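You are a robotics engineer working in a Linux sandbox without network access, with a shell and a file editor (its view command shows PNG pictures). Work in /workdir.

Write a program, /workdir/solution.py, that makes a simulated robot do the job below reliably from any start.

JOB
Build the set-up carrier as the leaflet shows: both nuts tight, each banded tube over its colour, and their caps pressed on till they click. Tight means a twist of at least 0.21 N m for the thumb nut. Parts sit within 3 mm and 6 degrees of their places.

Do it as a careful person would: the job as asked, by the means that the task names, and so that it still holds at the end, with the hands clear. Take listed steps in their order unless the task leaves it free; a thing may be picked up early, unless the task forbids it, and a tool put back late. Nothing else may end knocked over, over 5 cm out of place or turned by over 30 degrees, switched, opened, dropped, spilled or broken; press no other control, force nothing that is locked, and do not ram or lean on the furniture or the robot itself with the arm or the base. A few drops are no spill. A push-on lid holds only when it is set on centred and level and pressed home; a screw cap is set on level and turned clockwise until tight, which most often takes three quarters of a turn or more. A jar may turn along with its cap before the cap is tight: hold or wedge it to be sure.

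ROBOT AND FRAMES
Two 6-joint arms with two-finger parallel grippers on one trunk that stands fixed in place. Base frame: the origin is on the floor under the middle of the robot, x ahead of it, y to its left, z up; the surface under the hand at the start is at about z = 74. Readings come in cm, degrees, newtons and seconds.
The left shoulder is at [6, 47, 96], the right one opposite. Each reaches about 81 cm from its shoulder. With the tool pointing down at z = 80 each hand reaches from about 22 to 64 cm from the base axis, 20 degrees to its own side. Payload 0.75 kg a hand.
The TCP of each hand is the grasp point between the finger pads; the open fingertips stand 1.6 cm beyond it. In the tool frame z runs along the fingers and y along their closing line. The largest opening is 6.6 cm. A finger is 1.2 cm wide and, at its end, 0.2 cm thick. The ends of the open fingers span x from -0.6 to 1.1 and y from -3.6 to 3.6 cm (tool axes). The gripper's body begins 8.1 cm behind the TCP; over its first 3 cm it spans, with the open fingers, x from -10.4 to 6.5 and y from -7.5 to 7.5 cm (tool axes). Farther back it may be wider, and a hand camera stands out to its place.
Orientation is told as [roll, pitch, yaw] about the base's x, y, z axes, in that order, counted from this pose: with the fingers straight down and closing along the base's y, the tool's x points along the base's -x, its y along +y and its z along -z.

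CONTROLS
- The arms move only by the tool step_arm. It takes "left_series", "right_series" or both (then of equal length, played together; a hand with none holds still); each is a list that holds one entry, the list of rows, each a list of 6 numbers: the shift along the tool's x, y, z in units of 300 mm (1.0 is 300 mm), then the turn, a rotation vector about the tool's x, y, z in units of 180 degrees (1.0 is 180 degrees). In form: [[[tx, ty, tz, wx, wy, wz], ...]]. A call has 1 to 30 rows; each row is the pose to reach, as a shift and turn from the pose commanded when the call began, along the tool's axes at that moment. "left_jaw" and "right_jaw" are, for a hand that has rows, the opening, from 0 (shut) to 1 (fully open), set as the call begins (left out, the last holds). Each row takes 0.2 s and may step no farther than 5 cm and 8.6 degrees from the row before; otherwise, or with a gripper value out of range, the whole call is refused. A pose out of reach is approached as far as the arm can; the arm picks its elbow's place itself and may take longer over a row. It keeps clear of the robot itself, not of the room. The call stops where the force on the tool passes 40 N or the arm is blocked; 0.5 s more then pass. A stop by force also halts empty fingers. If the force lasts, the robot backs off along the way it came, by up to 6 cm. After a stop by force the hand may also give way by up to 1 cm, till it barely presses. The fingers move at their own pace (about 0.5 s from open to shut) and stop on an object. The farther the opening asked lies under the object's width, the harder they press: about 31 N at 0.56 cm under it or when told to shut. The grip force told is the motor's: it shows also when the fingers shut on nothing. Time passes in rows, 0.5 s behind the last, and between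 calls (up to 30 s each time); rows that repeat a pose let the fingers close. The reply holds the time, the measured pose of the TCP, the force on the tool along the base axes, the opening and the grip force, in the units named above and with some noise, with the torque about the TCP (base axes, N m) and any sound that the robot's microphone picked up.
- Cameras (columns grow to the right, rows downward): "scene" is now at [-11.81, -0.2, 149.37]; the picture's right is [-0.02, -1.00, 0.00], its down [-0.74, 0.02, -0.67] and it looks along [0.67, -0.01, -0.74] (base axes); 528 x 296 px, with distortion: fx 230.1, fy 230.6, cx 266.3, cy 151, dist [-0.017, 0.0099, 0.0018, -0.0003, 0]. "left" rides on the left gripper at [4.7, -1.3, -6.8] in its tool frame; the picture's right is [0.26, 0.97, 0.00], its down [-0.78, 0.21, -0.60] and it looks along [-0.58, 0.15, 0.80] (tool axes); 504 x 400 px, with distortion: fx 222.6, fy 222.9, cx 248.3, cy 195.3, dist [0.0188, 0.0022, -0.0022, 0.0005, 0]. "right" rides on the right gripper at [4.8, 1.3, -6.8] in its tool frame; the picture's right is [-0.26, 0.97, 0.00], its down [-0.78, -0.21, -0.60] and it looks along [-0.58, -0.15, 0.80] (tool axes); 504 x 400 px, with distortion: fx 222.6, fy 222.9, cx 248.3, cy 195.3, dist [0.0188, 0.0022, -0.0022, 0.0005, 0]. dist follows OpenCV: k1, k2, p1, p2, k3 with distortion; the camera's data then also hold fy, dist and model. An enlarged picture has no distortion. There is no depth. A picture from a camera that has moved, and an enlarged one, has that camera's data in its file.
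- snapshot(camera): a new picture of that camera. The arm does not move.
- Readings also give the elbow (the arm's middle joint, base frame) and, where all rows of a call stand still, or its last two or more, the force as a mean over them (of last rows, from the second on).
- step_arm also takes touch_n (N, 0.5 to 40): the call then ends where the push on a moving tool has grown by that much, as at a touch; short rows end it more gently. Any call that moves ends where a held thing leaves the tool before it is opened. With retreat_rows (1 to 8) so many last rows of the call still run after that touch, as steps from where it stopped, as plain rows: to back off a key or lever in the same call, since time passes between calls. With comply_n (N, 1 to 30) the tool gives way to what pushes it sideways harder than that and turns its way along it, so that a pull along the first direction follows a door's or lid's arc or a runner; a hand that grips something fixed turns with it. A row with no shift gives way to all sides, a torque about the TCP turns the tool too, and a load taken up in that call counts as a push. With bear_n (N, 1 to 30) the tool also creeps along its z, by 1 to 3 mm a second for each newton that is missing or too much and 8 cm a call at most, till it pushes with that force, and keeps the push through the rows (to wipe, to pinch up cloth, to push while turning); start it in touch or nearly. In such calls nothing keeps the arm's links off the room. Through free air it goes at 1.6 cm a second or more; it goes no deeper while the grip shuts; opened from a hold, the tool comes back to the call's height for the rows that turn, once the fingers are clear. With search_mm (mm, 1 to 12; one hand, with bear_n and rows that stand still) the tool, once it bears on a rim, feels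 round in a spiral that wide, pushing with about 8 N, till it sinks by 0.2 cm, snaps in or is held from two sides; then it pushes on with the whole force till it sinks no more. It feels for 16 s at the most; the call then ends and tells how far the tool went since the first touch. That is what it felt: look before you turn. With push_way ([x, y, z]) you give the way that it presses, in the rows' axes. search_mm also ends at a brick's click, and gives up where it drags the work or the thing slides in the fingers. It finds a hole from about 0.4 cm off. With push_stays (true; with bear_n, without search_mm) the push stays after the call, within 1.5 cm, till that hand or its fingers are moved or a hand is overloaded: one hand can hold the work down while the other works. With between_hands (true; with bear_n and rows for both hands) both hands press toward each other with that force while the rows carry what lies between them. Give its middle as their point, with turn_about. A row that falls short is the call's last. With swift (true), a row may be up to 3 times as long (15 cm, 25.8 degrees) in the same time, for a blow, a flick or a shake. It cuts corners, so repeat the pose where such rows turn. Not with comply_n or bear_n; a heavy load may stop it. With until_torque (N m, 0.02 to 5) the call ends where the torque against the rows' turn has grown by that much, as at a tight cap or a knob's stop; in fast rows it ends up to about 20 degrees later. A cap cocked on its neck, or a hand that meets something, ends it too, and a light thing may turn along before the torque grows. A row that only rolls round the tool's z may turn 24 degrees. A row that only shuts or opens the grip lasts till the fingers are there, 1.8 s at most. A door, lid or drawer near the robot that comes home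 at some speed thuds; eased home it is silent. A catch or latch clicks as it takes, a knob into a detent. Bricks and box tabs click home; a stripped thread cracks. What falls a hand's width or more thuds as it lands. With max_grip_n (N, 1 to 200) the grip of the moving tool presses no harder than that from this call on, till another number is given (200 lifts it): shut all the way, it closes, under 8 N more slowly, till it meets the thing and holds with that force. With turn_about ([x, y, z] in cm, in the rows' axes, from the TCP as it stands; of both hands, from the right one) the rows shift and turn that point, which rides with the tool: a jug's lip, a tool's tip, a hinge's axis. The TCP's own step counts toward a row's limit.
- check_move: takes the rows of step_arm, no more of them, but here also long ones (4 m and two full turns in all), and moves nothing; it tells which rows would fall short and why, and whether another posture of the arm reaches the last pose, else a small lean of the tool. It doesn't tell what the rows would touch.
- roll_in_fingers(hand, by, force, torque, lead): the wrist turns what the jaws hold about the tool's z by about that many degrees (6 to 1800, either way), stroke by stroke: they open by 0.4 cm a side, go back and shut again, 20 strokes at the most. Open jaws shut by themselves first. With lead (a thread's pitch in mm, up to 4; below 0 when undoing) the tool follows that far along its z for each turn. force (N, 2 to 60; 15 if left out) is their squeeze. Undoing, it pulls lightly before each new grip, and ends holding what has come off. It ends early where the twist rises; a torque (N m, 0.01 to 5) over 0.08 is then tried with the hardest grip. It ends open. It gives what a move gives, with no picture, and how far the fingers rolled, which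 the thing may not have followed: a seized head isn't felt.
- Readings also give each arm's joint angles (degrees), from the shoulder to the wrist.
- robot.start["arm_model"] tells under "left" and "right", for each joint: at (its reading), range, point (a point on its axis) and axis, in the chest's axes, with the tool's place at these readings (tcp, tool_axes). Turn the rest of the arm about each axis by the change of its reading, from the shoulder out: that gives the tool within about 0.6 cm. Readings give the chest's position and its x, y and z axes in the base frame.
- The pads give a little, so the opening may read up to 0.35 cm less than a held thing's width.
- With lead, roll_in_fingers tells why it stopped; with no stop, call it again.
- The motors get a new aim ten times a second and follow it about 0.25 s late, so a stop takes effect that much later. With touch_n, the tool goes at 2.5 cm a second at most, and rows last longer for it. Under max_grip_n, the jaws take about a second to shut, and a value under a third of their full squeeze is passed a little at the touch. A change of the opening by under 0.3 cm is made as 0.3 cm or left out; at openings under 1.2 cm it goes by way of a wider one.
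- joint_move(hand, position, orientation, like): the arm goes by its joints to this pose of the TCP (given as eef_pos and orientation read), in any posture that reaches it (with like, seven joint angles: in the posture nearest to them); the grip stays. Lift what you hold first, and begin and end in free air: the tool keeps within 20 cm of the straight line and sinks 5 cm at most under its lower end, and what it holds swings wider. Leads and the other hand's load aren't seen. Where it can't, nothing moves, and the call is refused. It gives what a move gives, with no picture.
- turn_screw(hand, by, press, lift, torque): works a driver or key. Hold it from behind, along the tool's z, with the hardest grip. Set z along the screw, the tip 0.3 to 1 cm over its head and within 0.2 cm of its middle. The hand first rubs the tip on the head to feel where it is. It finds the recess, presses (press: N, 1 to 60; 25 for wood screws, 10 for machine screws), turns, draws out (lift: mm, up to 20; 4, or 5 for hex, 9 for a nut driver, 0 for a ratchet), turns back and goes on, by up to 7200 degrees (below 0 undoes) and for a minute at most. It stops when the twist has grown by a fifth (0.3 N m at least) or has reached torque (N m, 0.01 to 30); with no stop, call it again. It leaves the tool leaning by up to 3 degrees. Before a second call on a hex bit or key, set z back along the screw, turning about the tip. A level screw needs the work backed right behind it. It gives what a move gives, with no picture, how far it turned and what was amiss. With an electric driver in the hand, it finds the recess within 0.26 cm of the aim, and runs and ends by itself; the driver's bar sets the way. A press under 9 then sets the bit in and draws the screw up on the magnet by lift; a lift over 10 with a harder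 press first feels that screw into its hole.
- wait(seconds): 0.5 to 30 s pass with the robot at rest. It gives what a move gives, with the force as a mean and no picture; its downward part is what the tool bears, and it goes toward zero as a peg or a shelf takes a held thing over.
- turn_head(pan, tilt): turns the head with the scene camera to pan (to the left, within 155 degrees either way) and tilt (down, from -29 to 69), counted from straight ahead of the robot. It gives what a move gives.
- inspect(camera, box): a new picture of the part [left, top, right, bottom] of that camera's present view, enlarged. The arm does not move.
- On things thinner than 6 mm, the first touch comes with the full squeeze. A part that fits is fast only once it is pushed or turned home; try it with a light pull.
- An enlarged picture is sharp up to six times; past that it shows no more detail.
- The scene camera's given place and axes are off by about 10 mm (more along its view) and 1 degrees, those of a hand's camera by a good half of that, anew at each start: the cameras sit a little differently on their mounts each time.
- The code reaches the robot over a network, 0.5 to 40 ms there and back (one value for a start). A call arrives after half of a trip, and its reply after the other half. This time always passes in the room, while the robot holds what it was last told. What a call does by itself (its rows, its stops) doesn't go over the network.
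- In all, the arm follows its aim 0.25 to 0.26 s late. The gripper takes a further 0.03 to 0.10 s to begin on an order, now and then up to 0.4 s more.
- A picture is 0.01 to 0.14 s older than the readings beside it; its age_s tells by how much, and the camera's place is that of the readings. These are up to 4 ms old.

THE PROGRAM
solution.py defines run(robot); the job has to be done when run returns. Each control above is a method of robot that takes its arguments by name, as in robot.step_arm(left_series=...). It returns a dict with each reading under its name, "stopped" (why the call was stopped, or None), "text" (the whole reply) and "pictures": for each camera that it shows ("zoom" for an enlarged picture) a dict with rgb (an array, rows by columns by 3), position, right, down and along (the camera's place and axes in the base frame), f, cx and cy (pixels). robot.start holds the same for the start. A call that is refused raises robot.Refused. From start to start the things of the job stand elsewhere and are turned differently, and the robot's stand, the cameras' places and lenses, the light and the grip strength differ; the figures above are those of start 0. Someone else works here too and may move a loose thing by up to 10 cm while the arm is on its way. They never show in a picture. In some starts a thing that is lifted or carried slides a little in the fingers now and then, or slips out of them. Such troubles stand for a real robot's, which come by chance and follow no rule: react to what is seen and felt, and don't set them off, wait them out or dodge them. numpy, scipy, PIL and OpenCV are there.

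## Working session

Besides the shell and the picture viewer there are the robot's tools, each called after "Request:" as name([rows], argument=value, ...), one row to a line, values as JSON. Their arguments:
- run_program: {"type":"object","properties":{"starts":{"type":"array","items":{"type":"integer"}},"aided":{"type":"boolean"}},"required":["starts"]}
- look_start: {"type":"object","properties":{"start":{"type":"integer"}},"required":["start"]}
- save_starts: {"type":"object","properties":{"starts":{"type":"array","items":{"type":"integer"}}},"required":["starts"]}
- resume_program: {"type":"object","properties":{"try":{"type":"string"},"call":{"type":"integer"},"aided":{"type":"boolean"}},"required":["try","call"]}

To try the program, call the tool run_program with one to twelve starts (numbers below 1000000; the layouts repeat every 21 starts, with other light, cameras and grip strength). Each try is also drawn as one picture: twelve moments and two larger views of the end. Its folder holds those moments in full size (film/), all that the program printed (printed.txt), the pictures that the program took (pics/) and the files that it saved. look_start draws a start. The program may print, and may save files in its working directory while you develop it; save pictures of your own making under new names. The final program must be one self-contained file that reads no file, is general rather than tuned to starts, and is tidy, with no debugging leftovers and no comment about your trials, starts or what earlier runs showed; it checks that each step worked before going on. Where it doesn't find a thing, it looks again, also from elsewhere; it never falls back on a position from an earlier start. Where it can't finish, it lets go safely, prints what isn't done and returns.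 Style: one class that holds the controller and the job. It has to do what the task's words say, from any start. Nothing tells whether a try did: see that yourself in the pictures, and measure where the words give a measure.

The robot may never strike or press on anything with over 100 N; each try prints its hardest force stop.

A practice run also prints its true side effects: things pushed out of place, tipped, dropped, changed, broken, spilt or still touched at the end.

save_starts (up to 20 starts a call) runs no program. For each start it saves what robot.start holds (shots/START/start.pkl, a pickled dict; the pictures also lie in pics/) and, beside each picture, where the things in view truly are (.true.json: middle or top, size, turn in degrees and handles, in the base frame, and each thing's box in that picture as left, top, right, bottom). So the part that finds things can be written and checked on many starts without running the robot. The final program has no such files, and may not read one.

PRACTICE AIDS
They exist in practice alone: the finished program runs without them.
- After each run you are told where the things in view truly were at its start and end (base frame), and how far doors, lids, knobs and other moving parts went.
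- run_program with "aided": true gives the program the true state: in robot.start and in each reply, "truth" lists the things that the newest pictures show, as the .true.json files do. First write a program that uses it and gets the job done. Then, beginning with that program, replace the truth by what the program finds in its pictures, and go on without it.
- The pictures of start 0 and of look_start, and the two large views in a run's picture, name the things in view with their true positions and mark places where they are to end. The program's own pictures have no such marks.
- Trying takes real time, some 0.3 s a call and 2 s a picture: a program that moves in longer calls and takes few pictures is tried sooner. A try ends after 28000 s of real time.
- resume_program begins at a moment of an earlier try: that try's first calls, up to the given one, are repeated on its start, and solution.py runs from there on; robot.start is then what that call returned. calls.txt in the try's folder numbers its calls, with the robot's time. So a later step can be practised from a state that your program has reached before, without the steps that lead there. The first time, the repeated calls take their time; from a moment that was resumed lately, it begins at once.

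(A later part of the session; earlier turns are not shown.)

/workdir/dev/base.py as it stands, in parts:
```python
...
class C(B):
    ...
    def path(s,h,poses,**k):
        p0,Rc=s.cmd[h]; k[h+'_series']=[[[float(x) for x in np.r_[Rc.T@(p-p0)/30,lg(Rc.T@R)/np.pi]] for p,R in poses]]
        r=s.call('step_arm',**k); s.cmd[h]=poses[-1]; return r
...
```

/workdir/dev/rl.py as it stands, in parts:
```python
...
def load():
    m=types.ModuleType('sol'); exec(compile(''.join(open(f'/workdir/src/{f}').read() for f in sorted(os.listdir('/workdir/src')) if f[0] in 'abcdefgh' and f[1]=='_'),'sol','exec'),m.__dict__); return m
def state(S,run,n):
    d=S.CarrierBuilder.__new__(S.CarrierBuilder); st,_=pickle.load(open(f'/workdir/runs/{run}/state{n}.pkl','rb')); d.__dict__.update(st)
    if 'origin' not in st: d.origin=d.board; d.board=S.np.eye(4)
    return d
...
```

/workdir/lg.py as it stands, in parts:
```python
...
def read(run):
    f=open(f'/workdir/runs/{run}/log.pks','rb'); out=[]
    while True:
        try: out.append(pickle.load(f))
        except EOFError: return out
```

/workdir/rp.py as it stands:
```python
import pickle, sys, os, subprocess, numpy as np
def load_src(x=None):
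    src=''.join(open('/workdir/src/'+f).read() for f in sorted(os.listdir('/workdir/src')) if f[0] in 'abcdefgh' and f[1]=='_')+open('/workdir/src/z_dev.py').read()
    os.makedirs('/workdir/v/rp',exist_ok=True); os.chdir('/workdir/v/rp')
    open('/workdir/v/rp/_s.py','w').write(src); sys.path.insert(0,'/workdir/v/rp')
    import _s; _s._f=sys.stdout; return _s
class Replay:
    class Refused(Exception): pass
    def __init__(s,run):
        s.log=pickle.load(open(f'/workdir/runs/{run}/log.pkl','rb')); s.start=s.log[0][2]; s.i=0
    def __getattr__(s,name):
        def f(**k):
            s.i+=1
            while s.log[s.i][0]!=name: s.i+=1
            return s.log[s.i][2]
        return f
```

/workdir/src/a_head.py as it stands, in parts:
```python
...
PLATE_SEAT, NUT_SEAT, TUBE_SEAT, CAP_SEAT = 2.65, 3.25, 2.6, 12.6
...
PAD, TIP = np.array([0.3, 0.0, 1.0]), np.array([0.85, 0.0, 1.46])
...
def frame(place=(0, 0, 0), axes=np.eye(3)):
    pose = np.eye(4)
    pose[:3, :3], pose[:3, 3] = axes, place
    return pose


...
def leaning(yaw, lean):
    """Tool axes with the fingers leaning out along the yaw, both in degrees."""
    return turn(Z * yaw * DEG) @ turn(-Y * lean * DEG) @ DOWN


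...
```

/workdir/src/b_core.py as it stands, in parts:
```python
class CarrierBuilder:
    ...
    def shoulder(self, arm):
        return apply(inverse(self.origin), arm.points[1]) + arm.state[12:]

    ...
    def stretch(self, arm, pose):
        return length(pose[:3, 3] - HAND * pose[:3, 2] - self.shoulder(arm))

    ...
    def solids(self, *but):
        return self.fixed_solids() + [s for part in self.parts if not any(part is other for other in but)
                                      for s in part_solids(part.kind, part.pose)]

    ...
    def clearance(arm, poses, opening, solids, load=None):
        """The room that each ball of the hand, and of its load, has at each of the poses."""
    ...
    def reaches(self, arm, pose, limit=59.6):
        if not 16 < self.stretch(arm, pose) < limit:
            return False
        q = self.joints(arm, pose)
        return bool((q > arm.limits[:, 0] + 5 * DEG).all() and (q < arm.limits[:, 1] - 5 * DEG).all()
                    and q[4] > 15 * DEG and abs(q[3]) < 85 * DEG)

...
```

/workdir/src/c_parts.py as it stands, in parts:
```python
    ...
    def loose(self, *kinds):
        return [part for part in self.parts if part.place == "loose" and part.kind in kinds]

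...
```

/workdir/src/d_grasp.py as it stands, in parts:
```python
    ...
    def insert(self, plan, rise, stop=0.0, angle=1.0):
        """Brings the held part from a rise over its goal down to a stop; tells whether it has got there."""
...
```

```bash
cd /workdir && cat src/e_job.py src/z_dev.py src/x9.py; cat ed.py
```

```text
    # ---- The job

    def choose(self, kind, goal):
        """The loose part of a kind that is easiest to bring to the goal."""
        if not self.loose(kind):
            self.search(kind)
        parts = self.loose(kind)
        if not parts:
            raise RuntimeError(f"no further {kind} is to be found")
        nearest = min(parts, key=lambda p: length((middle(p) - goal[:3, 3])[:2]))
        if length((middle(nearest) - goal[:3, 3])[:2]) < 4.5:
            return nearest
        return min(parts, key=lambda p: getattr(self.plan(p, goal), "cost", 99) - 20 * self.shut_in(p))

    def set_down(self, plan):
        arm, part = plan.arm, plan.arm.held
        if self.align(plan, 0.6, 2):
            self.lower(plan, patience=2)
        self.let_go(arm, HOLDS[part.kind].width + 1.4, Z * 3)
        part.pose = frame(plan.goal[:3, 3] * (1, 1, 0))

    def bring(self, kind, goal, fit_in):
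        for _ in range(12):
            part = self.choose(kind, goal)
            plan = self.approach(part, goal)
            origin = part.pose
            if plan and self.take(part, plan):
                if not plan.final:
                    self.set_down(plan)
                elif fit_in(plan):
                    return part
                elif plan.arm.held:
                    self.set_down(Bag(arm=plan.arm, leave=plan.take, goal=origin, onto=None))
            if part.place == "lost":
                self.survey()
        raise RuntimeError(f"a {kind} does not go into its place")

    def fit_cup(self, plan):
        arm, cup = plan.arm, plan.arm.held
        if not self.insert(plan, 1.15) and arm.held:
            return False
        self.let_go(arm, 5.0, Z * 3)
        return self.seated(arm, cup, plan.goal)

    def place_cup(self, y):
        self.bring("cup", frame((0, y, BED)), self.fit_cup)

    def plate_plan(self, goal):
        """How to carry the plate: across its width, near its middle, as low over the cups as the hand can go."""
        plans, solids = [], self.solids(self.plate)
        drops = np.arange(0, 2.3, 0.25)
        for arm in self.arms:
            for off in (0, 1, 2, 3, -1.5):
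                for lean in range(0, 40, 3):
                    axes = leaning(-90 * arm.sign, lean)
                    hold = frame((0, off * arm.sign, 0.3) - axes @ (0.3, 0, 0.6), axes)
                    take, leave = self.plate.pose @ hold, goal @ hold
                    if not all(self.reaches(arm, shifted(p, Z * z), 59.9) for p in (take, leave) for z in (0, 6)):
                        continue
                    free = self.clearance(arm, [take] + [shifted(leave, Z * z) for z in drops], 6.6, solids).min(1) > 0.05
                    if free[0] and free[-1]:
                        drop = drops[free[1:].argmax()]
                        cost = 0.5 * abs(off) + 2 * drop + lean / 30 + ramp(self.stretch(arm, leave), 56.5, 59.6) ** 2
                        plans.append(Bag(arm=arm, take=take, leave=leave, goal=goal, onto=None, drop=drop, cost=cost))
        return min(plans, key=lambda p: p.cost, default=None)

    def place_plate(self):
        plate, goal = self.plate, frame(Z * PLATE_SEAT)
        for _ in range(1):
            plan = self.plate_plan(goal)
            if not plan:
                break
            arm = plan.arm
            self.travel(arm, shifted(plan.take, Z * 2.2), 6.6)
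            self.look(arm)
            self.settle(arm, shifted(plan.take, Z * 1.8), PAD, 0.12, 0.4, 1, 4)
            self.glide(arm, plan.take, 0.6)
            self.settle(arm, plan.take, PAD, 0.12, 0.15, 1, 4)
            self.set_jaw(arm, 0, 5)
            arm.held, arm.grip, plate.place = plate, inverse(self.tool(arm)) @ plate.pose, "held"
            self.check_grip(arm)
            self.glide(arm, shifted(self.tool(arm), Z * 2), 0.6)
            self.check_grip(arm)
            self.insert(plan, 5.15, plan.drop, 0.6)
            self.let_go(arm, 6.6, Z * 5.5)
            if self.seated(arm, plate, goal):
                return
        raise RuntimeError("the keeper plate does not go into its place")

    def fit_nut(self, plan):
        arm, nut = plan.arm, plan.arm.held
        if not self.insert(plan, 1.55, 0.05) and arm.held:
            return False
        self.let_go(arm, 3.9, Z * 2)
        return self.seated(arm, nut, plan.goal)

    def stroke_plan(self, nut, goal):
        """The arm and the tool's poses for the longest free clockwise stroke round a nut on its stud."""
        solids, plans = self.solids(nut), []
        for arm in self.arms:
            yaws = self.heading(arm, goal[:3, 3]) + np.arange(165, -166, -7.5)
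            for lean in (0, 6, 12, 18, 23, 29, 34, 39):
                poses = [frame(goal[:3, 3] + Z * 1.1 - axes @ PAD, axes) for axes in (leaning(y, lean) for y in yaws)]
                room, first = self.clearance(arm, poses, 3.9, solids).min(1), 0
                for last, pose in enumerate(poses, 1):
                    first = max(first, last - 25) if room[last - 1] > 0.08 and self.reaches(arm, pose, 59.8) else last
                    if last - first > 3:
                        worth = 12 * np.log(last - first - 1) - lean / 3 + 10 * min(room[first:last].min(), 0.45)
                        plans.append((worth, arm, poses[first:last]))
        if not plans:
            raise RuntimeError("no hand can turn the nut")
        return max(plans, key=lambda p: p[0])[1:]

    def stroke(self, arm, poses, torque):
        """Grips the nut, turns it through the poses or up to a torque, and goes back open.
        Tells how far the nut was turned and whether the torque was reached."""
        self.settle(arm, poses[0], PAD, 0.17, 0.2, 2, 4)
        self.set_jaw(arm, 0)
        if not 2.4 < arm.opening < 3.2:
            self.set_jaw(arm, 3.9)
            return 0.0, False
        self.follow(arm, [self.joints(arm, p) for p in poses[1:]], free=False, spin=7.8, until_torque=torque)
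        reached = any(w in (self.reading["stopped"] or "") for w in ("torque", "twist", "asked"))
        last = int(np.argmin([length(gap(p, self.tool(arm))[3:]) for p in poses]))
        self.set_jaw(arm, 3.9, 3)
        self.follow(arm, [self.joints(arm, shifted(p, Z * 0.1)) for p in poses[last::-1]], spin=7.8)
        return 7.5 * last, reached

    def tighten(self, nut, goal):
        """Runs a nut down stroke by stroke till it is seen to be down and has twice withstood the torque."""
        arm, poses = self.stroke_plan(nut, goal)
        above, firm, unseen, turned = nut.pose[2, 3] - goal[2, 3], 0, np.inf, 0.0
        self.travel(arm, shifted(poses[0], Z * (above + 1.5)), 3.9)
        while turned < 4000:
            if unseen > 450 or firm:
                start = shifted(goal, Z * above)
                fit = self.fit_part(nut, [self.look(arm)], start, start, firmness(np.eye(3), (0.02, 0.02, 1), 1))
                if fit.score > 0.5:
                    above, unseen = max(fit.pose[2, 3] - goal[2, 3], 0), 0
                    nut.pose = shifted(goal, Z * above)
                if firm >= 2 and above < 0.2:
                    self.glide(arm, shifted(self.tool(arm), Z * 4))
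                    return
            angle, reached = self.stroke(arm, [shifted(p, Z * (above - 0.08)) for p in poses], 0.3)
            above, firm = max(above - NUT_PITCH * angle / 360, 0), (firm + 1) * reached
            unseen, turned = unseen + max(angle, 30), turned + max(angle, 30)
        raise RuntimeError("a nut does not come tight")

    def place_nut(self, y):
        self.tighten(self.bring("nut", frame((0, y, NUT_SEAT + NUT_RUN)), self.fit_nut), frame((0, y, NUT_SEAT)))

    def place_tube(self, y):
        tube, goal = self.tubes[PINS.index(y)], frame((0, y, TUBE_SEAT))
        for _ in range(6):
            plan = self.approach(tube, goal)
            if plan and self.take(tube, plan):
                if not self.insert(plan, 5.2 if plan.goal[2, 3] else 2.7, angle=0.8) and plan.arm.held:
                    break
                self.let_go(plan.arm, 3.9, Z * 5.5)
                if self.seated(plan.arm, tube, plan.goal) and plan.final:
                    return
            if tube.place in ("lost", "loose"):
                break
        raise RuntimeError("a tube does not go into its cup")

    def fit_cap(self, plan):
        arm, cap = plan.arm, plan.arm.held
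        plan.onto = min(self.tubes, key=lambda tube: length(gap(tube.pose, plan.goal)[:2]))
        self.clicked = False
        if not self.insert(plan, 1.5, 0.12) and arm.held and not self.clicked:
            return False
        if arm.held and not self.clicked:
            self.press(arm, arm.grip[:3, 3])
        self.let_go(arm, 3.9, Z * 3)
        for _ in range(3):
            if not self.seated(arm, cap, plan.goal, True) and not self.clicked:
                return False
            if self.clicked:
                cap.place = "set"
                return True
            self.push_home(arm, cap)
        cap.place = "loose"
        return False

    def push_home(self, arm, cap):
        """Presses a cap that sits on its tube with the shut fingertips."""
        top = apply(cap.pose, Z * height("cap"))
        for lean in range(4, 50, 3):
            axes = leaning(self.heading(arm, top), lean)
            pose = frame(top - axes @ TIP, axes)
            if self.reaches(arm, shifted(pose, Z), 58.5):
                self.travel(arm, shifted(pose, Z * 2), 0.0)
                self.look(arm)
                self.settle(arm, shifted(pose, Z * 0.5), TIP)
                self.settle(arm, shifted(pose, Z * 0.1), TIP, rounds=4)
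                self.press(arm, TIP)
                self.glide(arm, shifted(self.tool(arm), Z * 3))
                return

    def place_cap(self, y):
        self.bring("cap", frame((0, y, CAP_SEAT)), self.fit_cap)
        if not self.clicked:
            raise RuntimeError("a cap does not click")

    def make_way(self):
        """Sets the nuts and caps that would be shut in later down where they stay within reach."""
        self.survey()
        for part in self.loose("nut", "cap"):
            arms = [arm for arm in self.arms if self.shut_in(part) and self.holds(arm, part, part.pose)]
            for station in self.stations(part, arms[-1:])[:1] if arms else ():
                plan = self.approach(part, station)
                if plan and self.take(part, plan):
                    self.set_down(plan)

    def prepare(self):
        self.find_board()
        self.tubes = self.match_colours()
        for arm in self.arms[::-1]:
            self.calibrate(arm)
        self.make_way()

    def steps(self):
        steps = [("finding the kit", self.prepare)]
        steps += [(f"cup {i + 1}", partial(self.place_cup, y)) for i, y in enumerate(PINS)][::-1]
        steps += [("keeper plate", self.place_plate)]
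        steps += [(f"nut {i + 1}", partial(self.place_nut, y)) for i, y in enumerate(STUDS)]
        steps += [("making way", self.make_way)]
        steps += [(f"tube {i + 1}", partial(self.place_tube, y)) for i, y in enumerate(PINS)]
        return steps + [(f"cap {i + 1}", partial(self.place_cap, y)) for i, y in enumerate(PINS)]

import pickle, time, traceback
np.set_printoptions(suppress=True, linewidth=220, precision=2)
_f = open('out.txt', 'w'); LOG = open('log.pks', 'wb')
def P(*a): print(*[round(float(x), 2) if isinstance(x, (float, np.floating)) else x for x in a], file=_f, flush=True)
def dots(im, view, rows, col, sc):
    uv, ok = project(view, rows[:, :3])
    for u in uv[ok]: cv2.circle(im, tuple(np.round(((u + .5) * sc - .5) * 8).astype(int)), 6, col, -1, cv2.LINE_AA, 3)
def desc(pose): return f"{pose[:3,3].round(2)} ax{(pose[:2,2]/DEG).round(1)} t{tilt(pose):.0f}"
class Dev(CarrierBuilder):
    n = 0; log = []; t0 = time.time()
    def call(s, control, **k):
        r = super().call(control, **k); s.n += 1
        s.log.append((control, k, r)); LOG.write(pickle.dumps((s.n, control, k, r))); LOG.flush()
        if r.get('truth'): s.truth = r['truth']
        if 'left_eef_pos' in r:
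            ex = [l for l in r['text'].split('\n') if not l.startswith(('left_', 'right_', 'chest', 'head pan', 't:', 'left joints allow', 'right joints allow', 'stops so far'))]
            if ex or r['stopped']: P('   #', s.n, control, r['stopped'], '|', ' | '.join(l for l in ex if l != r['stopped']))
        return r
    def dump(s, view, tag, extra=(), marks=True):
        sc = 1.5; im = cv2.resize(np.clip(view.rgb, 0, 255).astype(np.uint8), None, fx=sc, fy=sc, interpolation=cv2.INTER_CUBIC); eye = view.pose[:3, 3]
        if marks: dots(im, view, s.landmarks(view, eye)[::2], (255, 0, 255), sc)
        for kind, pose in extra:
            rows = part_edges(kind, pose, eye); dots(im, view, rows[~pierced(part_solids(kind, pose) + view.fingers, rows[:, :3], eye)], (0, 255, 255), sc)
        cv2.imwrite(f'o{getattr(view,"n",s.n):04d}_{tag}.jpg', im[..., ::-1])
    def snap(s, arm):
        v = super().snap(arm); v.n = s.n; return v
    def look(s, arm, view=None, tries=1):
        st = arm.state.copy(); v = super().look(arm, view, tries); g = gap(v.tool, s.tool(arm, v.q, st))
        if v.fit.share < 0.45 or length(g[:3]) > 0.25: P('  look', v.n, arm.name[0], f'{v.fit.share:.2f}/{v.fit.sought:.0f}', v.tool[:3, 3].round(1), 'd', g[:3], g[3:] / DEG)
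        s.lastview = v
        if v.fit.share < 0.45: s.dump(v, 'look')
        return v
    def follow_carrier(s, *a):
        r = super().follow_carrier(*a)
        if r: P('  SLID', s.n, *[np.round(x, 2) for x in s.slid], [apply(inverse(s.board), (0, y, 0))[:2] for y in STUDS], [(t['centre'], t['yaw']) for t in getattr(s, 'truth', []) if t['name'] == 'set-up carrier'])
        return r
    def push_home(s, *a):
        P('  PUSH HOME', s.n); return super().push_home(*a)
    def head_look(s, *a, **k):
        v = super().head_look(*a, **k); v.n = s.n; P('  head', s.n, v.fit.share); s.dump(v, 'head'); return v
    def fit_loose(s, part, views):
        f = super().fit_loose(part, views); P('  loose', part.kind, len(views), desc(f.pose), 'flat' if f.flat else 'TILTED', f.score, f.share, s.true(part.kind, f.pose))
        for v in views: s.dump(v, f'{part.kind}{len(s.parts)}', [(part.kind, f.pose)], False)
        return f
    def check_grip(s, arm):
        part = arm.held; g0 = arm.grip; r = super().check_grip(arm)
        if arm.held:
            g = gap(arm.grip, g0); P('  grip', s.n, bool(r), arm.fit.score, arm.fit.share, 'o', arm.opening, 'in', arm.grip[:3, 3], 'd', g[:3], (arm.grip[:3, 2] - g0[:3, 2]) / DEG, 'sp', arm.fit.spread[:3], desc(part.pose), s.true(part.kind, part.pose)); s.dump(s.lastview, 'grip', [(part.kind, part.pose)])
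        else: P('  grip LOST', s.n, arm.opening)
        return r
    def plan(s, part, goal):
        t = time.process_time(); p = super().plan(part, goal)
        def yl(T): return f"yaw{np.arctan2(-T[0,1],T[1,1])/DEG:.0f} lean{np.arcsin(-T[2,0])/DEG:.0f} roll{np.arcsin(T[2,1])/DEG:.0f} z{apply(T,PAD)[2]:.2f} st{s.stretch(p.arm,T):.1f}"
        P(' plan', part.kind, desc(part.pose), '->', *((p.arm.name, yl(p.take), '|', yl(p.leave), p.goal[:3, 3], p.final, p.cost) if p else (None,)), time.process_time() - t)
        return p
    def lower(s, plan, *a, **k):
        s.trace = []; r = super().lower(plan, *a, **k); P('  lower', ' '.join('(%.2f %.2f %.2f|%.0f)' % (*(p[:3, 3] - plan.goal[:3, 3]), f) for p, f in s.trace)); s.show(plan.arm, '   end'); return r
    trace = []
    def glide(s, arm, *a, **k):
        r = super().glide(arm, *a, **k)
        if arm.held: s.trace.append((arm.held.pose, arm.force[2]))
        return r
    def seated(s, arm, part, goal, *a, **k):
        r = super().seated(arm, part, goal, *a, **k); f = arm.fit; P(' SEATED', s.n, part.kind, r, desc(f.pose), f.score, f.share, s.true(part.kind, f.pose)); s.dump(s.lastview, 'seated', [(part.kind, f.pose)]); return r
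    def confirm(s, tube, views):
        r = super().confirm(tube, views); P('  confirm', s.n, r, s.fit.share, desc(s.fit.pose), 'top', apply(tube.pose, Z * 11), s.true('tube', s.fit.pose)); s.dump(views[-1], 'tube', [('tube', s.fit.pose)]); return r
    pressing = None
    def press(s, arm, point, *a, **k):
        s.pressing = (point, apply(s.tool(arm), point), []); r = super().press(arm, point, *a, **k); P('  press', s.n, r, ' '.join(s.pressing[2])); s.pressing = None; return r
    def play(s, arm, *a, **k):
        r = super().play(arm, *a, **k)
        if s.pressing: s.pressing[2].append('(%.2f %.2f %.2f|%.0f)' % (*(apply(s.tool(arm), s.pressing[0]) - s.pressing[1]), arm.force[2]))
        return r
    def stroke(s, arm, poses, torque):
        n = len(s.log); r = super().stroke(arm, poses, torque); t = [l[2] for l in s.log[n:] if 'until_torque' in l[1]]
        P('  stroke', s.n, len(s.log) - n, r, apply(poses[0], PAD)[2] - 4.27, *([t[0][arm.name + k] for k in ('_wrist_torque', '_wrist_force', '_opening')] if t else ())); return r
    def stroke_plan(s, nut, goal):
        a, p = super().stroke_plan(nut, goal); P(' strokes', a.name, len(p), 180 - tilt(p[0]), [round(np.arctan2(-T[0,1],T[1,1])/DEG) for T in (p[0], p[-1])]); return a, p
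    def save(s, **extra):
        pickle.dump(({k: v for k, v in s.__dict__.items() if k not in ('robot', 'lastview')}, extra), open(f'state{s.n}.pkl', 'wb')); P('SAVED', s.n)
    def true(s, kind, pose):
        T = getattr(s, 'truth', None)
        if not T: return ''
        if not hasattr(s, 'org'):
            s.org = np.r_[np.round(((s.origin[:2, 3] - s.left.state[12:14]) - 4) / 5) * 5 + 4, 74.9]
        m = middle(Bag(kind=kind, pose=inverse(s.board) @ pose)); c = [t for t in T if t['name'].endswith(kind)]
        if not c: return ''
        t = min(c, key=lambda t: length(t['centre'] - s.org - m)); return f"ERR {m - (t['centre'] - s.org)} true t{t['tilt']}"
    def settle(s, arm, pose, point=(0, 0, 1), *a, **k):
        n = s.n; m0 = apply(s.tool(arm), point) - apply(pose, point); r = super().settle(arm, pose, point, *a, **k)
        if not r or s.n - n > 4: P('  settle', s.n, r, s.n - n, m0, '->', apply(s.tool(arm), point) - apply(pose, point), gap(s.tool(arm), pose)[3:] / DEG)
        return r
    def show(s, arm, tag=''):
        P(tag, s.n, 't', s.reading['t'], s.tool(arm)[:3, 3], 'F', arm.force, s.reading[arm.name + '_wrist_torque'], 'o', arm.opening, s.reading[arm.name + '_grasp_force'], desc(arm.held.pose) if arm.held else '')
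def run(robot):
    if 'RESUME' in globals():
        d = Dev.__new__(Dev); st, extra = min((pickle.load(open('/workdir/runs/' + r, 'rb')) for r in RESUME), key=lambda x: abs(x[0]['reading']['t'] - robot.start.get('t', 0)) if 't' in robot.start else min(length(np.array(x[0]['reading'][c + '_eef_pos']) - p['position']) + 0 for c, p in robot.start['pictures'].items()) % 8.2); d.__dict__.update(st); d.robot = robot; d.extra = extra
    else: d = Dev(robot)
    try: main(d)
    except Exception: P(traceback.format_exc()); print(traceback.format_exc()[-400:])
    finally:
        P('real', time.time() - d.t0, 'cpu', time.process_time(), 'calls', d.n)
        LOG.write(pickle.dumps((0, 'start', {}, robot.start))); LOG.flush()
def main(d):
    if not hasattr(d,'done'): d.done=[]
    try:
        for name,step in d.steps():
            if name in d.done: continue
            P('=====',name,d.n,d.reading['t']); step(); d.done.append(name); d.save()
            if name=='finding the kit': P(*d.colours,[t.pose[:2,3] for t in d.tubes],[(p.kind,desc(p.pose)) for p in d.parts[5:]])
        print('ALL DONE')
    except RuntimeError as e: print('FAILED',name,e); P('FAILED',name,e)
    for a in d.arms: d.park(a)
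    d.head_look(-26,15,-38,38,14)
    P('END',[(t['name'].split()[-1],t['centre'],t.get('tilt')) for t in getattr(d,'truth',[])])
def sub(f,a,b,n=1):
    s=open(f).read(); assert s.count(a)>=1,(f,a); open(f,'w').write(s.replace(a,b) if n==0 else s.replace(a,b,n))
def method(f,name,new):
    import re
    s=open(f).read(); m=re.search(r'(    @staticmethod\n)?    def '+name+r'\(.*?(?=\n\n    (def |@|# ----)|\Z)',s,re.S); assert m,(f,name)
    t=s[:m.start()]+new.strip('\n')+s[m.end():]
    open(f,'w').write(t if t.endswith('\n') else t+'\n')
A,B,C,D,E=['/workdir/src/'+n+'.py' for n in ('a_head','b_core','c_parts','d_grasp','e_job')]; ZD='/workdir/src/z_dev.py'
```

```bash
cd /workdir && awk '/===== nut 2/,0' runs/021_start132/out.txt | cut -c1-200 | awk 'NR<40 || NR%6==0' | head -70; tail -25 runs/021_start132/out.txt | cut -c1-250
```

```text
===== nut 2 252 430.0
 plan nut [-17.65  22.6   -0.  ] ax[-0. -0.] t0 -> left yaw-24 lean-0 roll0 z1.00 st38.6 | yaw-54 lean-0 roll0 z1.00 st56.5 [-19.21  -7.     0.  ] False 8.32 0.64
 plan nut [-17.65  22.6   -0.  ] ax[-0. -0.] t0 -> left yaw-24 lean-0 roll0 z1.00 st38.6 | yaw-54 lean-0 roll0 z1.00 st56.5 [-19.21  -7.     0.  ] False 8.32 0.63
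  loose nut 1 [-17.7   22.64  -0.  ] ax[-0.  0.] t0 flat 0.84 0.87 ERR [ 0.    0.04 -0.  ] true t0
 plan nut [-17.7   22.64  -0.  ] ax[-0.  0.] t0 -> left yaw-24 lean0 roll0 z1.00 st38.5 | yaw-54 lean-0 roll0 z1.00 st56.5 [-19.21  -7.     0.  ] False 8.32 0.65
  grip 263 True 0.91 0.92 o 2.85 in [0.27 0.01 2.03] d [-0.04  0.01 -0.  ] [ 0.48 -0.1   0.01] sp [0.06 0.02 0.08] [-17.66  22.62   0.  ] ax[-0.4  0.2] t0 ERR [0.04 0.02 0.  ] true t0
  grip 266 True 0.86 0.85 o 2.81 in [0.26 0.01 2.03] d [-0.01  0.   -0.  ] [ 0.49 -0.11  0.01] sp [0.05 0.04 0.09] [-19.45  -6.88   1.54] ax[-0.3  0.2] t0 ERR [ 0.04 -0.08  0.04] true t1
  grip 268 True 0.91 0.91 o 2.81 in [0.25 0.01 2.04] d [-0.01  0.    0.01] [ 0.08 -0.1   0.  ] sp [0.05 0.04 0.09] [-19.32  -7.07   0.54] ax[-0.1 -0.1] t0 ERR [-0.03  0.03  0.04] true t1
  lower (0.04 -0.23 0.24|2) (-0.05 -0.11 -0.01|4)
   end 270 t 449.9 [-19.08  -7.35   2.03] F [ 3.9 -6.2  3.6] [0.04, 0.11, 0.11] o 2.81 25.0 [-19.26  -7.11  -0.01] ax[-0.1  0.3] t0
 plan nut [-19.21  -7.     0.  ] ax[0. 0.] t0 -> right yaw55 lean29 roll0 z1.00 st50.1 | yaw22 lean29 roll0 z4.95 st58.0 [  0.   -15.5    3.95] True 3.24 0.38
 plan nut [-19.21  -7.     0.  ] ax[0. 0.] t0 -> right yaw55 lean29 roll0 z1.00 st50.1 | yaw22 lean29 roll0 z4.95 st58.0 [  0.   -15.5    3.95] True 3.24 0.38
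  loose nut 1 [-19.28  -7.02  -0.  ] ax[-0. -0.] t0 flat 0.85 0.86 ERR [ 0.02  0.08 -0.  ] true t0
 plan nut [-19.28  -7.02  -0.  ] ax[-0. -0.] t0 -> right yaw55 lean29 roll0 z1.00 st50.0 | yaw22 lean29 roll0 z4.95 st57.9 [  0.   -15.5    3.95] True 3.23 0.36
  grip 280 True 0.72 0.81 o 2.85 in [0.85 0.   1.95] d [-0.01  0.   -0.02] [-0.35  0.01  0.19] sp [0.07 0.07 0.06] [-19.3   -7.02   0.04] ax[0.2 0.3] t0 ERR [-0.1  -0.01  0.04] true t0
  grip 283 True 0.81 0.76 o 2.85 in [ 0.85 -0.    1.97] d [-0.   -0.    0.02] [-0.14  0.02  0.08] sp [0.1  0.03 0.06] [ -0.1  -15.66   6.5 ] ax[0.3 0.3] t0 ERR [-0.09 -0.06  0.1 ] true t0
  grip 287 True 0.83 0.79 o 2.85 in [ 0.84 -0.    1.99] d [-0.01 -0.    0.02] [-0.05  0.02  0.03] sp [0.1  0.03 0.06] [  0.13 -15.49   5.47] ax[-0.1 -0.1] t0 ERR [-0.07  0.01  0.07] true t1
  lower (0.16 0.03 1.13|4) (0.27 0.15 1.13|6) (-0.16 -0.10 1.26|-5) (-0.08 -0.04 0.67|3) (-0.10 -0.02 0.06|2)
   end 292 t 481.7 [ -0.34 -15.61   6.15] F [-12.8  -9.6   1.7] [-0.01, -0.01, 0.1] o 2.85 25.0 [ -0.1  -15.52   4.01] ax[0.  0.1] t0
  grip 293 True 0.8 0.78 o 2.85 in [ 0.83 -0.    1.99] d [-0.01  0.    0.  ] [-0.38  0.05  0.22] sp [0.1  0.03 0.06] [ -0.1  -15.51   4.01] ax[0.4 0.3] t1 ERR [-0.09 -0.01  0.11] true t0
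 SEATED 297 nut True [  0.08 -15.52   3.91] ax[-0.6  0.2] t1 0.87 0.88 ERR [ 0.07 -0.02  0.01] true t0
 strokes right 4 34.0 [22, -1]
  stroke 304 5 (22.5, False) 0.71 [0.0, -0.01, 0.11] [-9.9, -10.3, 1.2] 2.69
  stroke 310 6 (22.5, False) 0.7 [0.01, 0.09, 0.11] [-9.7, -9.3, 1.2] 2.92
  stroke 315 5 (22.5, False) 0.69 [-0.07, -0.14, 0.13] [-9.7, -10.1, 1.2] 2.69
  stroke 319 4 (22.5, False) 0.68 [0.06, 0.01, 0.09] [-11.5, -10.6, 3.3] 2.92
  stroke 323 4 (22.5, False) 0.68 [0.26, -0.02, 0.05] [-12.9, -12.4, 4.6] 2.69
  stroke 327 4 (22.5, False) 0.67 [0.14, -0.03, 0.1] [-8.3, -9.5, 2.5] 2.92
  stroke 331 4 (22.5, False) 0.66 [-0.04, 0.2, 0.1] [-7.6, -7.5, 2.3] 2.73
  stroke 335 4 (22.5, False) 0.65 [0.15, -0.02, 0.1] [-9.0, -9.7, 3.1] 2.89
  stroke 339 4 (22.5, False) 0.64 [0.03, 0.02, 0.14] [-10.0, -10.0, 4.1] 2.69
  stroke 343 4 (22.5, False) 0.64 [0.25, 0.0, 0.14] [-13.2, -13.0, 4.2] 2.92
  stroke 347 4 (22.5, False) 0.63 [0.05, 0.06, 0.13] [-11.7, -12.5, 3.7] 2.73
  stroke 351 4 (22.5, False) 0.62 [0.25, 0.09, 0.12] [-11.1, -11.2, 3.5] 2.89
  stroke 355 4 (22.5, False) 0.61 [0.17, -0.12, 0.12] [-10.2, -10.9, 2.4] 2.73
  stroke 359 4 (22.5, False) 0.61 [0.13, 0.06, 0.1] [-10.6, -10.6, 4.2] 2.89
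  stroke 363 4 (22.5, False) 0.6 [0.08, 0.03, 0.18] [-9.9, -10.4, 3.8] 2.73
  stroke 367 4 (22.5, False) 0.59 [0.12, 0.09, 0.11] [-9.8, -10.2, 4.6] 2.89
  stroke 372 4 (22.5, False) 0.6 [0.11, -0.07, 0.12] [-11.3, -12.1, 3.6] 2.73
  stroke 384 4 (22.5, False) 0.58 [-0.04, -0.02, 0.1] [-9.5, -10.5, 3.4] 2.92
  stroke 408 4 (22.5, False) 0.53 [-0.09, 0.02, 0.16] [-9.7, -10.7, 2.2] 2.92
  stroke 432 4 (22.5, False) 0.48 [0.23, 0.11, 0.16] [-11.8, -9.9, 4.2] 2.89
  stroke 457 4 (22.5, False) 0.42 [0.19, -0.03, 0.11] [-8.8, -9.7, 1.5] 2.89
  stroke 481 4 (22.5, False) 0.38 [0.21, -0.05, 0.12] [-9.8, -11.0, 2.3] 2.92
  stroke 506 4 (22.5, False) 0.35 [0.2, 0.09, 0.1] [-13.5, -13.3, 5.7] 2.92
  stroke 530 4 (22.5, False) 0.31 [0.15, 0.1, 0.12] [-10.8, -11.1, 4.4] 2.92
  stroke 554 4 (22.5, False) 0.26 [0.18, 0.11, 0.1] [-11.5, -10.8, 3.6] 2.92
  stroke 579 4 (22.5, False) 0.2 [0.17, -0.05, 0.09] [-11.1, -11.0, 3.4] 2.89
  stroke 604 4 (22.5, False) 0.16 [0.17, 0.05, 0.12] [-12.7, -11.9, 5.6] 2.92
  stroke 628 4 (22.5, False) 0.11 [0.15, -0.07, 0.1] [-12.5, -11.6, 3.9] 2.92
  stroke 653 4 (22.5, False) 0.06 [0.16, -0.04, 0.09] [-10.4, -11.3, 4.9] 2.92
  stroke 677 4 (22.5, False) 0.01 [0.21, 0.03, 0.11] [-11.3, -11.1, 4.5] 2.89
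  stroke 702 4 (22.5, False) 0.0 [0.26, 0.04, 0.34] [-9.0, -9.9, 2.8] 2.69
  stroke 726 4 (22.5, False) 0.0 [0.08, 0.05, 0.05] [-10.1, -10.8, 4.3] 2.81
  stroke 750 4 (22.5, False) 0.0 [0.11, 0.06, 0.12] [-11.4, -10.1, 3.5] 2.81
  stroke 775 4 (22.5, False) 0.0 [0.03, 0.0, 0.11] [-9.4, -10.5, 2.8] 2.85
  stroke 799 4 (22.5, False) 0.0 [0.09, 0.06, 0.13] [-10.9, -10.4, 3.9] 2.89
  stroke 823 4 (22.5, False) 0.0 [-0.03, 0.0, 0.23] [-9.7, -10.8, 4.5] 2.89
  stroke 848 4 (22.5, False) 0.0 [0.04, 0.03, 0.27] [-9.6, -11.0, 4.5] 2.89
  stroke 767 4 (22.5, False) 0.0 [0.03, 0.03, 0.08] [-10.2, -10.8, 3.7] 2.85
  stroke 771 4 (22.5, False) 0.0 [0.04, 0.05, 0.14] [-10.3, -10.7, 3.8] 2.85
  stroke 775 4 (22.5, False) 0.0 [0.03, 0.0, 0.11] [-9.4, -10.5, 2.8] 2.85
  stroke 779 4 (22.5, False) 0.0 [0.07, 0.03, 0.1] [-10.5, -10.4, 4.1] 2.85
  stroke 783 4 (22.5, False) 0.0 [0.04, 0.04, 0.12] [-9.7, -11.1, 4.1] 2.85
  stroke 787 4 (22.5, False) 0.0 [0.04, 0.03, 0.16] [-11.1, -11.7, 4.0] 2.85
  stroke 791 4 (22.5, False) 0.0 [0.12, 0.01, 0.16] [-10.2, -11.2, 3.3] 2.85
  stroke 795 4 (22.5, False) 0.0 [0.09, 0.06, 0.13] [-10.3, -11.5, 4.9] 2.85
  stroke 799 4 (22.5, False) 0.0 [0.09, 0.06, 0.13] [-10.9, -10.4, 3.9] 2.89
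  stroke 803 4 (22.5, False) 0.0 [0.06, 0.02, 0.2] [-11.0, -12.0, 3.5] 2.89
  stroke 807 4 (22.5, False) 0.0 [0.07, 0.03, 0.17] [-9.4, -9.8, 3.2] 2.89
  stroke 811 4 (22.5, False) 0.0 [0.04, 0.03, 0.21] [-9.5, -11.6, 3.9] 2.89
  stroke 815 4 (22.5, False) 0.0 [0.07, 0.04, 0.19] [-9.7, -9.5, 3.5] 2.89
  stroke 819 4 (22.5, False) 0.0 [0.09, 0.03, 0.21] [-9.1, -11.4, 5.0] 2.89
  stroke 823 4 (22.5, False) 0.0 [-0.03, 0.0, 0.23] [-9.7, -10.8, 4.5] 2.89
  stroke 828 4 (22.5, False) 0.0 [0.06, 0.07, 0.21] [-10.3, -10.7, 4.0] 2.89
  stroke 832 4 (22.5, False) 0.0 [0.04, 0.05, 0.23] [-10.4, -12.1, 3.3] 2.89
  stroke 836 4 (22.5, False) 0.0 [0.09, -0.01, 0.22] [-10.7, -10.9, 3.9] 2.89
  stroke 840 4 (22.5, False) 0.0 [0.1, 0.03, 0.22] [-11.5, -10.7, 3.7] 2.89
  stroke 844 4 (22.5, False) 0.0 [0.08, 0.09, 0.25] [-10.0, -10.7, 4.2] 2.89
  stroke 848 4 (22.5, False) 0.0 [0.04, 0.03, 0.27] [-9.6, -11.0, 4.5] 2.89
FAILED nut 2 a nut does not come tight
  head 850 0.79
END [('cup', [58.9, 12.0, 79.4], 0), ('cup', [58.9, 18.1, 79.4], 0), ('cup', [58.9, -0.5, 79.4], 0), ('cup', [58.9, 5.7, 79.4], 0), ('plate', [58.8, 8.9, 77.8], 0), ('tube', [57.5, -14.7, 80.4], 0), ('tube', [65.4, -14.6, 80.4], 0), ('tube', [57.4, -
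real 4121.96 cpu 54.3 calls 850
```

```bash
cd /workdir && cat lg.py dev/sim1.py && python3 - <<'E'
import lg, numpy as np
L=lg.read('021_start132')
L={n:(c,a,r) for n,c,a,r in L}
for n in range(680,850):
    c,a,r=L[n]
    if 'until_torque' in a:
        r0=L[n-1][2]
        if n<760 or n>825: print(n,len(a['right_series'][0]),r0['right_opening'],r['right_opening'],r0['right_orientation'][2],r['right_orientation'][2],r0['right_wrist_torque'],r['right_wrist_torque'],r['right_grasp_force'])
E
grep -h "True)" -B2 runs/021_start126/out.txt | cut -c1-150; tail -30 runs/021_start132/printed.txt; ls runs/021_start132 | grep -v jpg | head -20
```

```text
import pickle,sys,numpy as np
def read(run):
    f=open(f'/workdir/runs/{run}/log.pks','rb'); out=[]
    while True:
        try: out.append(pickle.load(f))
        except EOFError: return out
import sys,re,pickle,json,glob; sys.path.insert(0,'/workdir')
from rp import *
S=load_src(); from _s import *
def make(st):
    start=pickle.load(open(f'/workdir/shots/{st}/start.pkl','rb'))
    T={}
    for f in glob.glob(f'/workdir/shots/{st}/**/*.true.json',recursive=True):
        j=json.load(open(f)); j=j if isinstance(j,list) else j.get('things',j)
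        for t in j: T[(t['name'],tuple(t.get('centre',t.get('middle',()))))]=t
    d=CarrierBuilder(Bag(start=start)); T=list(T.values())
    org=np.array([t for t in T if 'plate' in t['name']][0]['centre'])+(13.5,0,0); org[2]=74.9; d.board=frame(org)
    for t in T:
        k=t['name'].split()[-1]
        if k in('cup','nut','cap') and ('yellow' in t['name'] or 'thumb' in t['name'] or 'small red' in t['name']):
            c=np.array(t['centre'])-org; out=[-X,X,-Y,Y][int(np.argmin(np.abs(c[[0,0,1,1]]-BOARD)))]
            ax=Z*np.cos(t['tilt']*DEG)+out*np.sin(t['tilt']*DEG)
            d.parts.append(Bag(kind=k,pose=frame(c-ax*height(k)/2,upright(ax)),place='loose',flat=t['tilt']==0))
    return d,org
def yl(T): return f"{180-tilt(T):.0f}"
def go(d,part,goal):
    out=[]
    for i in range(4):
        p=d.plan(part,goal)
        if not p: out.append('NONE '+desc(part.pose)); break
        out.append(f"{p.arm.name[0]}{yl(p.take)}/{yl(p.leave)}"); part.pose=frame(p.goal[:3,3]*(1,1,part.kind=='tube')); part.flat=True
        if p.final: break
    part.pose=goal; part.place='set'; return '>'.join(out)
if __name__=='__main__':
  for st in map(int,sys.argv[1:]):
    d,org=make(st); o=[]
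    def do(kind,goal):
        if d.loose(kind): o.append(go(d,d.choose(kind,goal),goal))
        else: o.append('hidden')
    def way():
        for p in d.loose('nut','cap'):
            if d.shut_in(p):
                arms=[a for a in d.arms if d.holds(a,p,p.pose)]; o.append(f'SHUT {p.kind} {middle(p)[:2]}')
                if arms: g=d.stations(p,arms[-1:])[0]; o.append(go(d,p,g)+str(g[:2,3])); p.place='loose'
    way()
    for y in PINS[::-1]: do('cup',frame((0,y,BED)))
    d.plate.pose=frame(Z*PLATE_SEAT); d.plate.place='set'; o.append('| nuts')
    for y in STUDS:
        g=frame((0,y,NUT_SEAT)); do('nut',g); n=[p for p in d.parts if p.pose is g]
        if n: a,p=d.stroke_plan(n[0],g); o.append(f'[{a.name[0]}{len(p)} {yl(p[0])}]')
    o.append('| tubes'); way()
    for i,y in zip((0,2,1,3),PINS): o.append(go(d,d.tubes[i],frame((0,y,TUBE_SEAT))))
    o.append('| caps')
    for y in PINS: do('cap',frame((0,y,CAP_SEAT)))
    print(st,org[:2],*o,flush=True)
683 5 2.89 2.89 20.4 -1.8 [-0.24, 0.04, -0.19] [0.21, 0.06, 0.11] 25.1
687 5 2.77 2.69 20.4 -2.1 [0.05, -0.09, -0.01] [0.29, 0.04, 0.1] 25.0
691 5 2.92 2.92 20.0 -2.0 [-0.05, -0.03, -0.03] [0.14, -0.04, 0.17] 25.2
696 5 2.73 2.73 20.3 -1.6 [-0.2, 0.0, -0.15] [0.01, 0.01, 0.3] 24.9
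700 5 2.92 2.69 20.2 -1.7 [-0.35, -0.02, -0.13] [0.26, 0.04, 0.34] 25.0
704 5 2.92 2.73 20.2 -1.7 [-0.07, -0.13, -0.11] [0.16, 0.03, 0.19] 24.5
708 5 2.92 2.77 19.8 -2.1 [0.05, -0.06, -0.03] [0.15, 0.03, 0.15] 25.1
712 5 2.92 2.77 20.1 -1.9 [-0.15, -0.1, -0.11] [0.11, 0.07, 0.08] 25.1
716 5 2.89 2.77 20.0 -2.1 [-0.14, -0.06, -0.09] [0.11, 0.04, 0.05] 24.9
720 5 2.89 2.77 20.1 -1.7 [-0.13, -0.07, -0.11] [0.12, 0.03, 0.1] 25.3
724 5 2.89 2.81 20.1 -1.9 [-0.18, -0.02, -0.12] [0.08, 0.05, 0.05] 25.2
728 5 2.89 2.81 19.9 -1.8 [-0.05, -0.01, -0.05] [0.07, 0.03, 0.11] 24.8
732 5 2.89 2.81 20.5 -1.7 [-0.55, 0.13, -0.19] [0.02, 0.04, 0.08] 25.2
736 5 2.89 2.81 20.1 -2.1 [-0.05, 0.01, -0.03] [0.13, 0.01, 0.17] 24.7
740 4 2.89 2.81 20.0 -1.8 [-0.18, -0.02, -0.12] [0.13, 0.03, 0.12] 25.3
744 5 2.89 2.81 19.9 -1.9 [-0.14, 0.02, -0.1] [0.1, 0.02, 0.09] 24.3
748 5 2.89 2.81 20.0 -2.0 [-0.08, -0.17, -0.06] [0.11, 0.06, 0.12] 25.1
752 5 2.89 2.81 20.1 -1.8 [-0.21, 0.0, -0.16] [0.15, 0.02, 0.15] 24.8
756 5 2.89 2.81 20.2 -1.9 [-0.15, -0.04, -0.13] [0.08, 0.01, 0.1] 24.5
826 5 2.85 2.89 20.0 -1.7 [-0.11, 0.02, -0.09] [0.06, 0.07, 0.21] 24.6
830 5 2.85 2.89 20.0 -1.6 [-0.15, -0.01, -0.12] [0.04, 0.05, 0.23] 25.3
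834 5 2.81 2.89 20.1 -1.6 [-0.09, 0.02, -0.04] [0.09, -0.01, 0.22] 25.0
838 5 2.81 2.89 20.3 -1.7 [-0.54, 0.15, -0.18] [0.1, 0.03, 0.22] 24.1
842 5 2.81 2.89 20.2 -1.5 [-0.14, 0.01, -0.08] [0.08, 0.09, 0.25] 24.9
846 5 2.81 2.89 20.4 -1.4 [-0.24, 0.11, -0.07] [0.04, 0.03, 0.27] 24.9
  stroke 240 4 (180.0, False) 0.02 [-0.05, 0.12, 0.2] [-8.4, 7.5, 1.3] 2.69
   # 243 step_arm stopped in row 4 (left hand): the torque grew by the amount asked; the commanded pose is now the measured one | 
  stroke 245 4 (22.5, True) 0.0 [0.21, 0.2, -0.25] [7.4, -6.3, 2.2] 2.73
   # 250 step_arm stopped in row 7 (left hand): the torque grew by the amount asked; the commanded pose is now the measured one | 
  stroke 252 6 (30.0, True) 0.0 [0.06, 0.05, -0.03] [-4.3, 3.6, 0.0] 2.73
--
  stroke 350 4 (180.0, False) 0.03 [-0.03, 0.15, 0.09] [7.3, 4.2, 0.8] 2.69
   # 353 step_arm stopped in row 7 (right hand): the torque grew by the amount asked; the commanded pose is now the measured one | 
  stroke 355 4 (45.0, True) 0.0 [0.03, -0.13, -0.25] [-2.1, -1.2, 0.2] 2.69
   # 359 step_arm stopped in row 3 (right hand): the torque grew by the amount asked; the commanded pose is now the measured one | 
  stroke 361 5 (0.0, True) 0.0 [-0.13, 0.08, -0.43] [-0.2, -0.7, -0.5] 2.73
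FAILED nut 2 a nut does not come tight
calls.txt
film
film.png
log.pks
out.txt
pics
printed.txt
solution.py
state110.pkl
state132.pkl
state157.pkl
state252.pkl
state32.pkl
state66.pkl
state86.pkl
```

```bash
cd /workdir && cat dev/rl.py | head -20 && cat > dev/t1.py <<'E'
import sys; sys.path.insert(0,'/workdir'); sys.path.insert(0,'/workdir/dev')
from rl import *
S=load(); from _s import *
d=state(S,'021_start132',252)
goal=frame((0,-15.5,NUT_SEAT)); solids=d.solids(*d.loose('nut'))
arm=d.right
print(d.shoulder(arm), d.origin[:3,3])
for op in (3.9,3.5):
  for lean in (18,23,26,29,32,34,36,39,42,46,50,54,-23,-29,-34,-39):
    out=''
    for yaw in np.arange(-40,140,2.5):
        axes=leaning(yaw+180*(lean<0),lean); p=frame(goal[:3,3]+Z*1.05-axes@PAD,axes)
        room=d.clearance(arm,[p],op,solids).min(); st=d.stretch(arm,p)
        ok=d.reaches(arm,p,60.1)
        out+= ('#' if st<59.8 else '+') if room>0.08 and ok else 'o' if room>-0.1 and ok else '-' if ok else ' '
    print(op,f'{lean:3d}',out)
E
python3 dev/t1.py
```

```text
# replay of looks from a state file
import sys,os,pickle,time; sys.path.insert(0,'/workdir')
from lg import read
import types
def load():
    m=types.ModuleType('sol'); exec(compile(''.join(open(f'/workdir/src/{f}').read() for f in sorted(os.listdir('/workdir/src')) if f[0] in 'abcdefgh' and f[1]=='_'),'sol','exec'),m.__dict__); return m
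def state(S,run,n):
    d=S.CarrierBuilder.__new__(S.CarrierBuilder); st,_=pickle.load(open(f'/workdir/runs/{run}/state{n}.pkl','rb')); d.__dict__.update(st)
    if 'origin' not in st: d.origin=d.board; d.board=S.np.eye(4)
    return d
if __name__=='__main__':
    S=load(); np=S.np; np.set_printoptions(precision=2,suppress=True)
    run,n=sys.argv[1],int(sys.argv[2]); d=state(S,run,n); end=int(sys.argv[3]) if len(sys.argv)>3 else 1e9
    for i,c,k,r in read(run):
        if i<=n or i>end: continue
        d.robot=S.Bag(**{c:lambda **k: r})
        if c=='snapshot' and k['camera']!='scene':
            arm=getattr(d,k['camera']); d.slid=[]; t=time.time(); v=d.look(arm)
            print(i,arm.name[0],'%.2f/%.0f'%(v.fit.share,v.fit.sought),v.tool[:3,3],*[np.round(x,2) for x in d.slid],'| stud',S.apply(S.inverse(d.board),(0,15.5,0))[:2],S.apply(S.inverse(d.board),(0,-15.5,0))[:2],'%.2fs'%(time.time()-t))
        else: d.call(c,**k)Traceback (most recent call last):
  File "/workdir/dev/t1.py", line 3, in <module>
    S=load(); from _s import *
              ^^^^^^^^^^^^^^^^
ModuleNotFoundError: No module named '_s'
```

```bash
cd /workdir && sed -i 's/S=load(); from _s import \*/S=load(); globals().update({k:v for k,v in vars(S).items() if k[0]!="_"})/' dev/t1.py && python3 dev/t1.py
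```

```text
[-54.01960746 -55.87632281  20.71647982] [59.39083765  8.66184865 74.9       ]
3.9  18                                                                         
3.9  23                                                                         
3.9  26                       ######o------o#####                               
3.9  29                   #########oo--------ooooo##                            
3.9  32                 ##########o-------------------                          
3.9  34                ###########o--------------------                         
3.9  36               #############---------------------                        
3.9  39               ############oo---------------------                       
3.9  42              #############o-----------------------                      
3.9  46             ##############o--    -----------------                      
3.9  50             ###############         --------------                      
3.9  54             #############            -------------                      
3.9 -23                         ####o      o##                                  
3.9 -29                  ##########o-     -----------                           
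3.9 -34                ############o--   ---------------                        
3.9 -39              #############o---   ----------------                       
3.5  18                                                                         
3.5  23                                                                         
3.5  26                       #######o-----o#####                               
3.5  29                   #########ooo-------ooooo##                            
3.5  32                 ##########o-------------------                          
3.5  34                ###########o--------------------                         
3.5  36               #############---------------------                        
3.5  39               ############oo---------------------                       
3.5  42              #############o-----------------------                      
3.5  46             ##############o--    -----------------                      
3.5  50             ###############         --------------                      
3.5  54             #############            -------------                      
3.5 -23                         #####      -##                                  
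3.5 -29                  ##########o-     -----------                           
3.5 -34                ############o--   ---------------                        
3.5 -39              #############o---   ----------------                       
```

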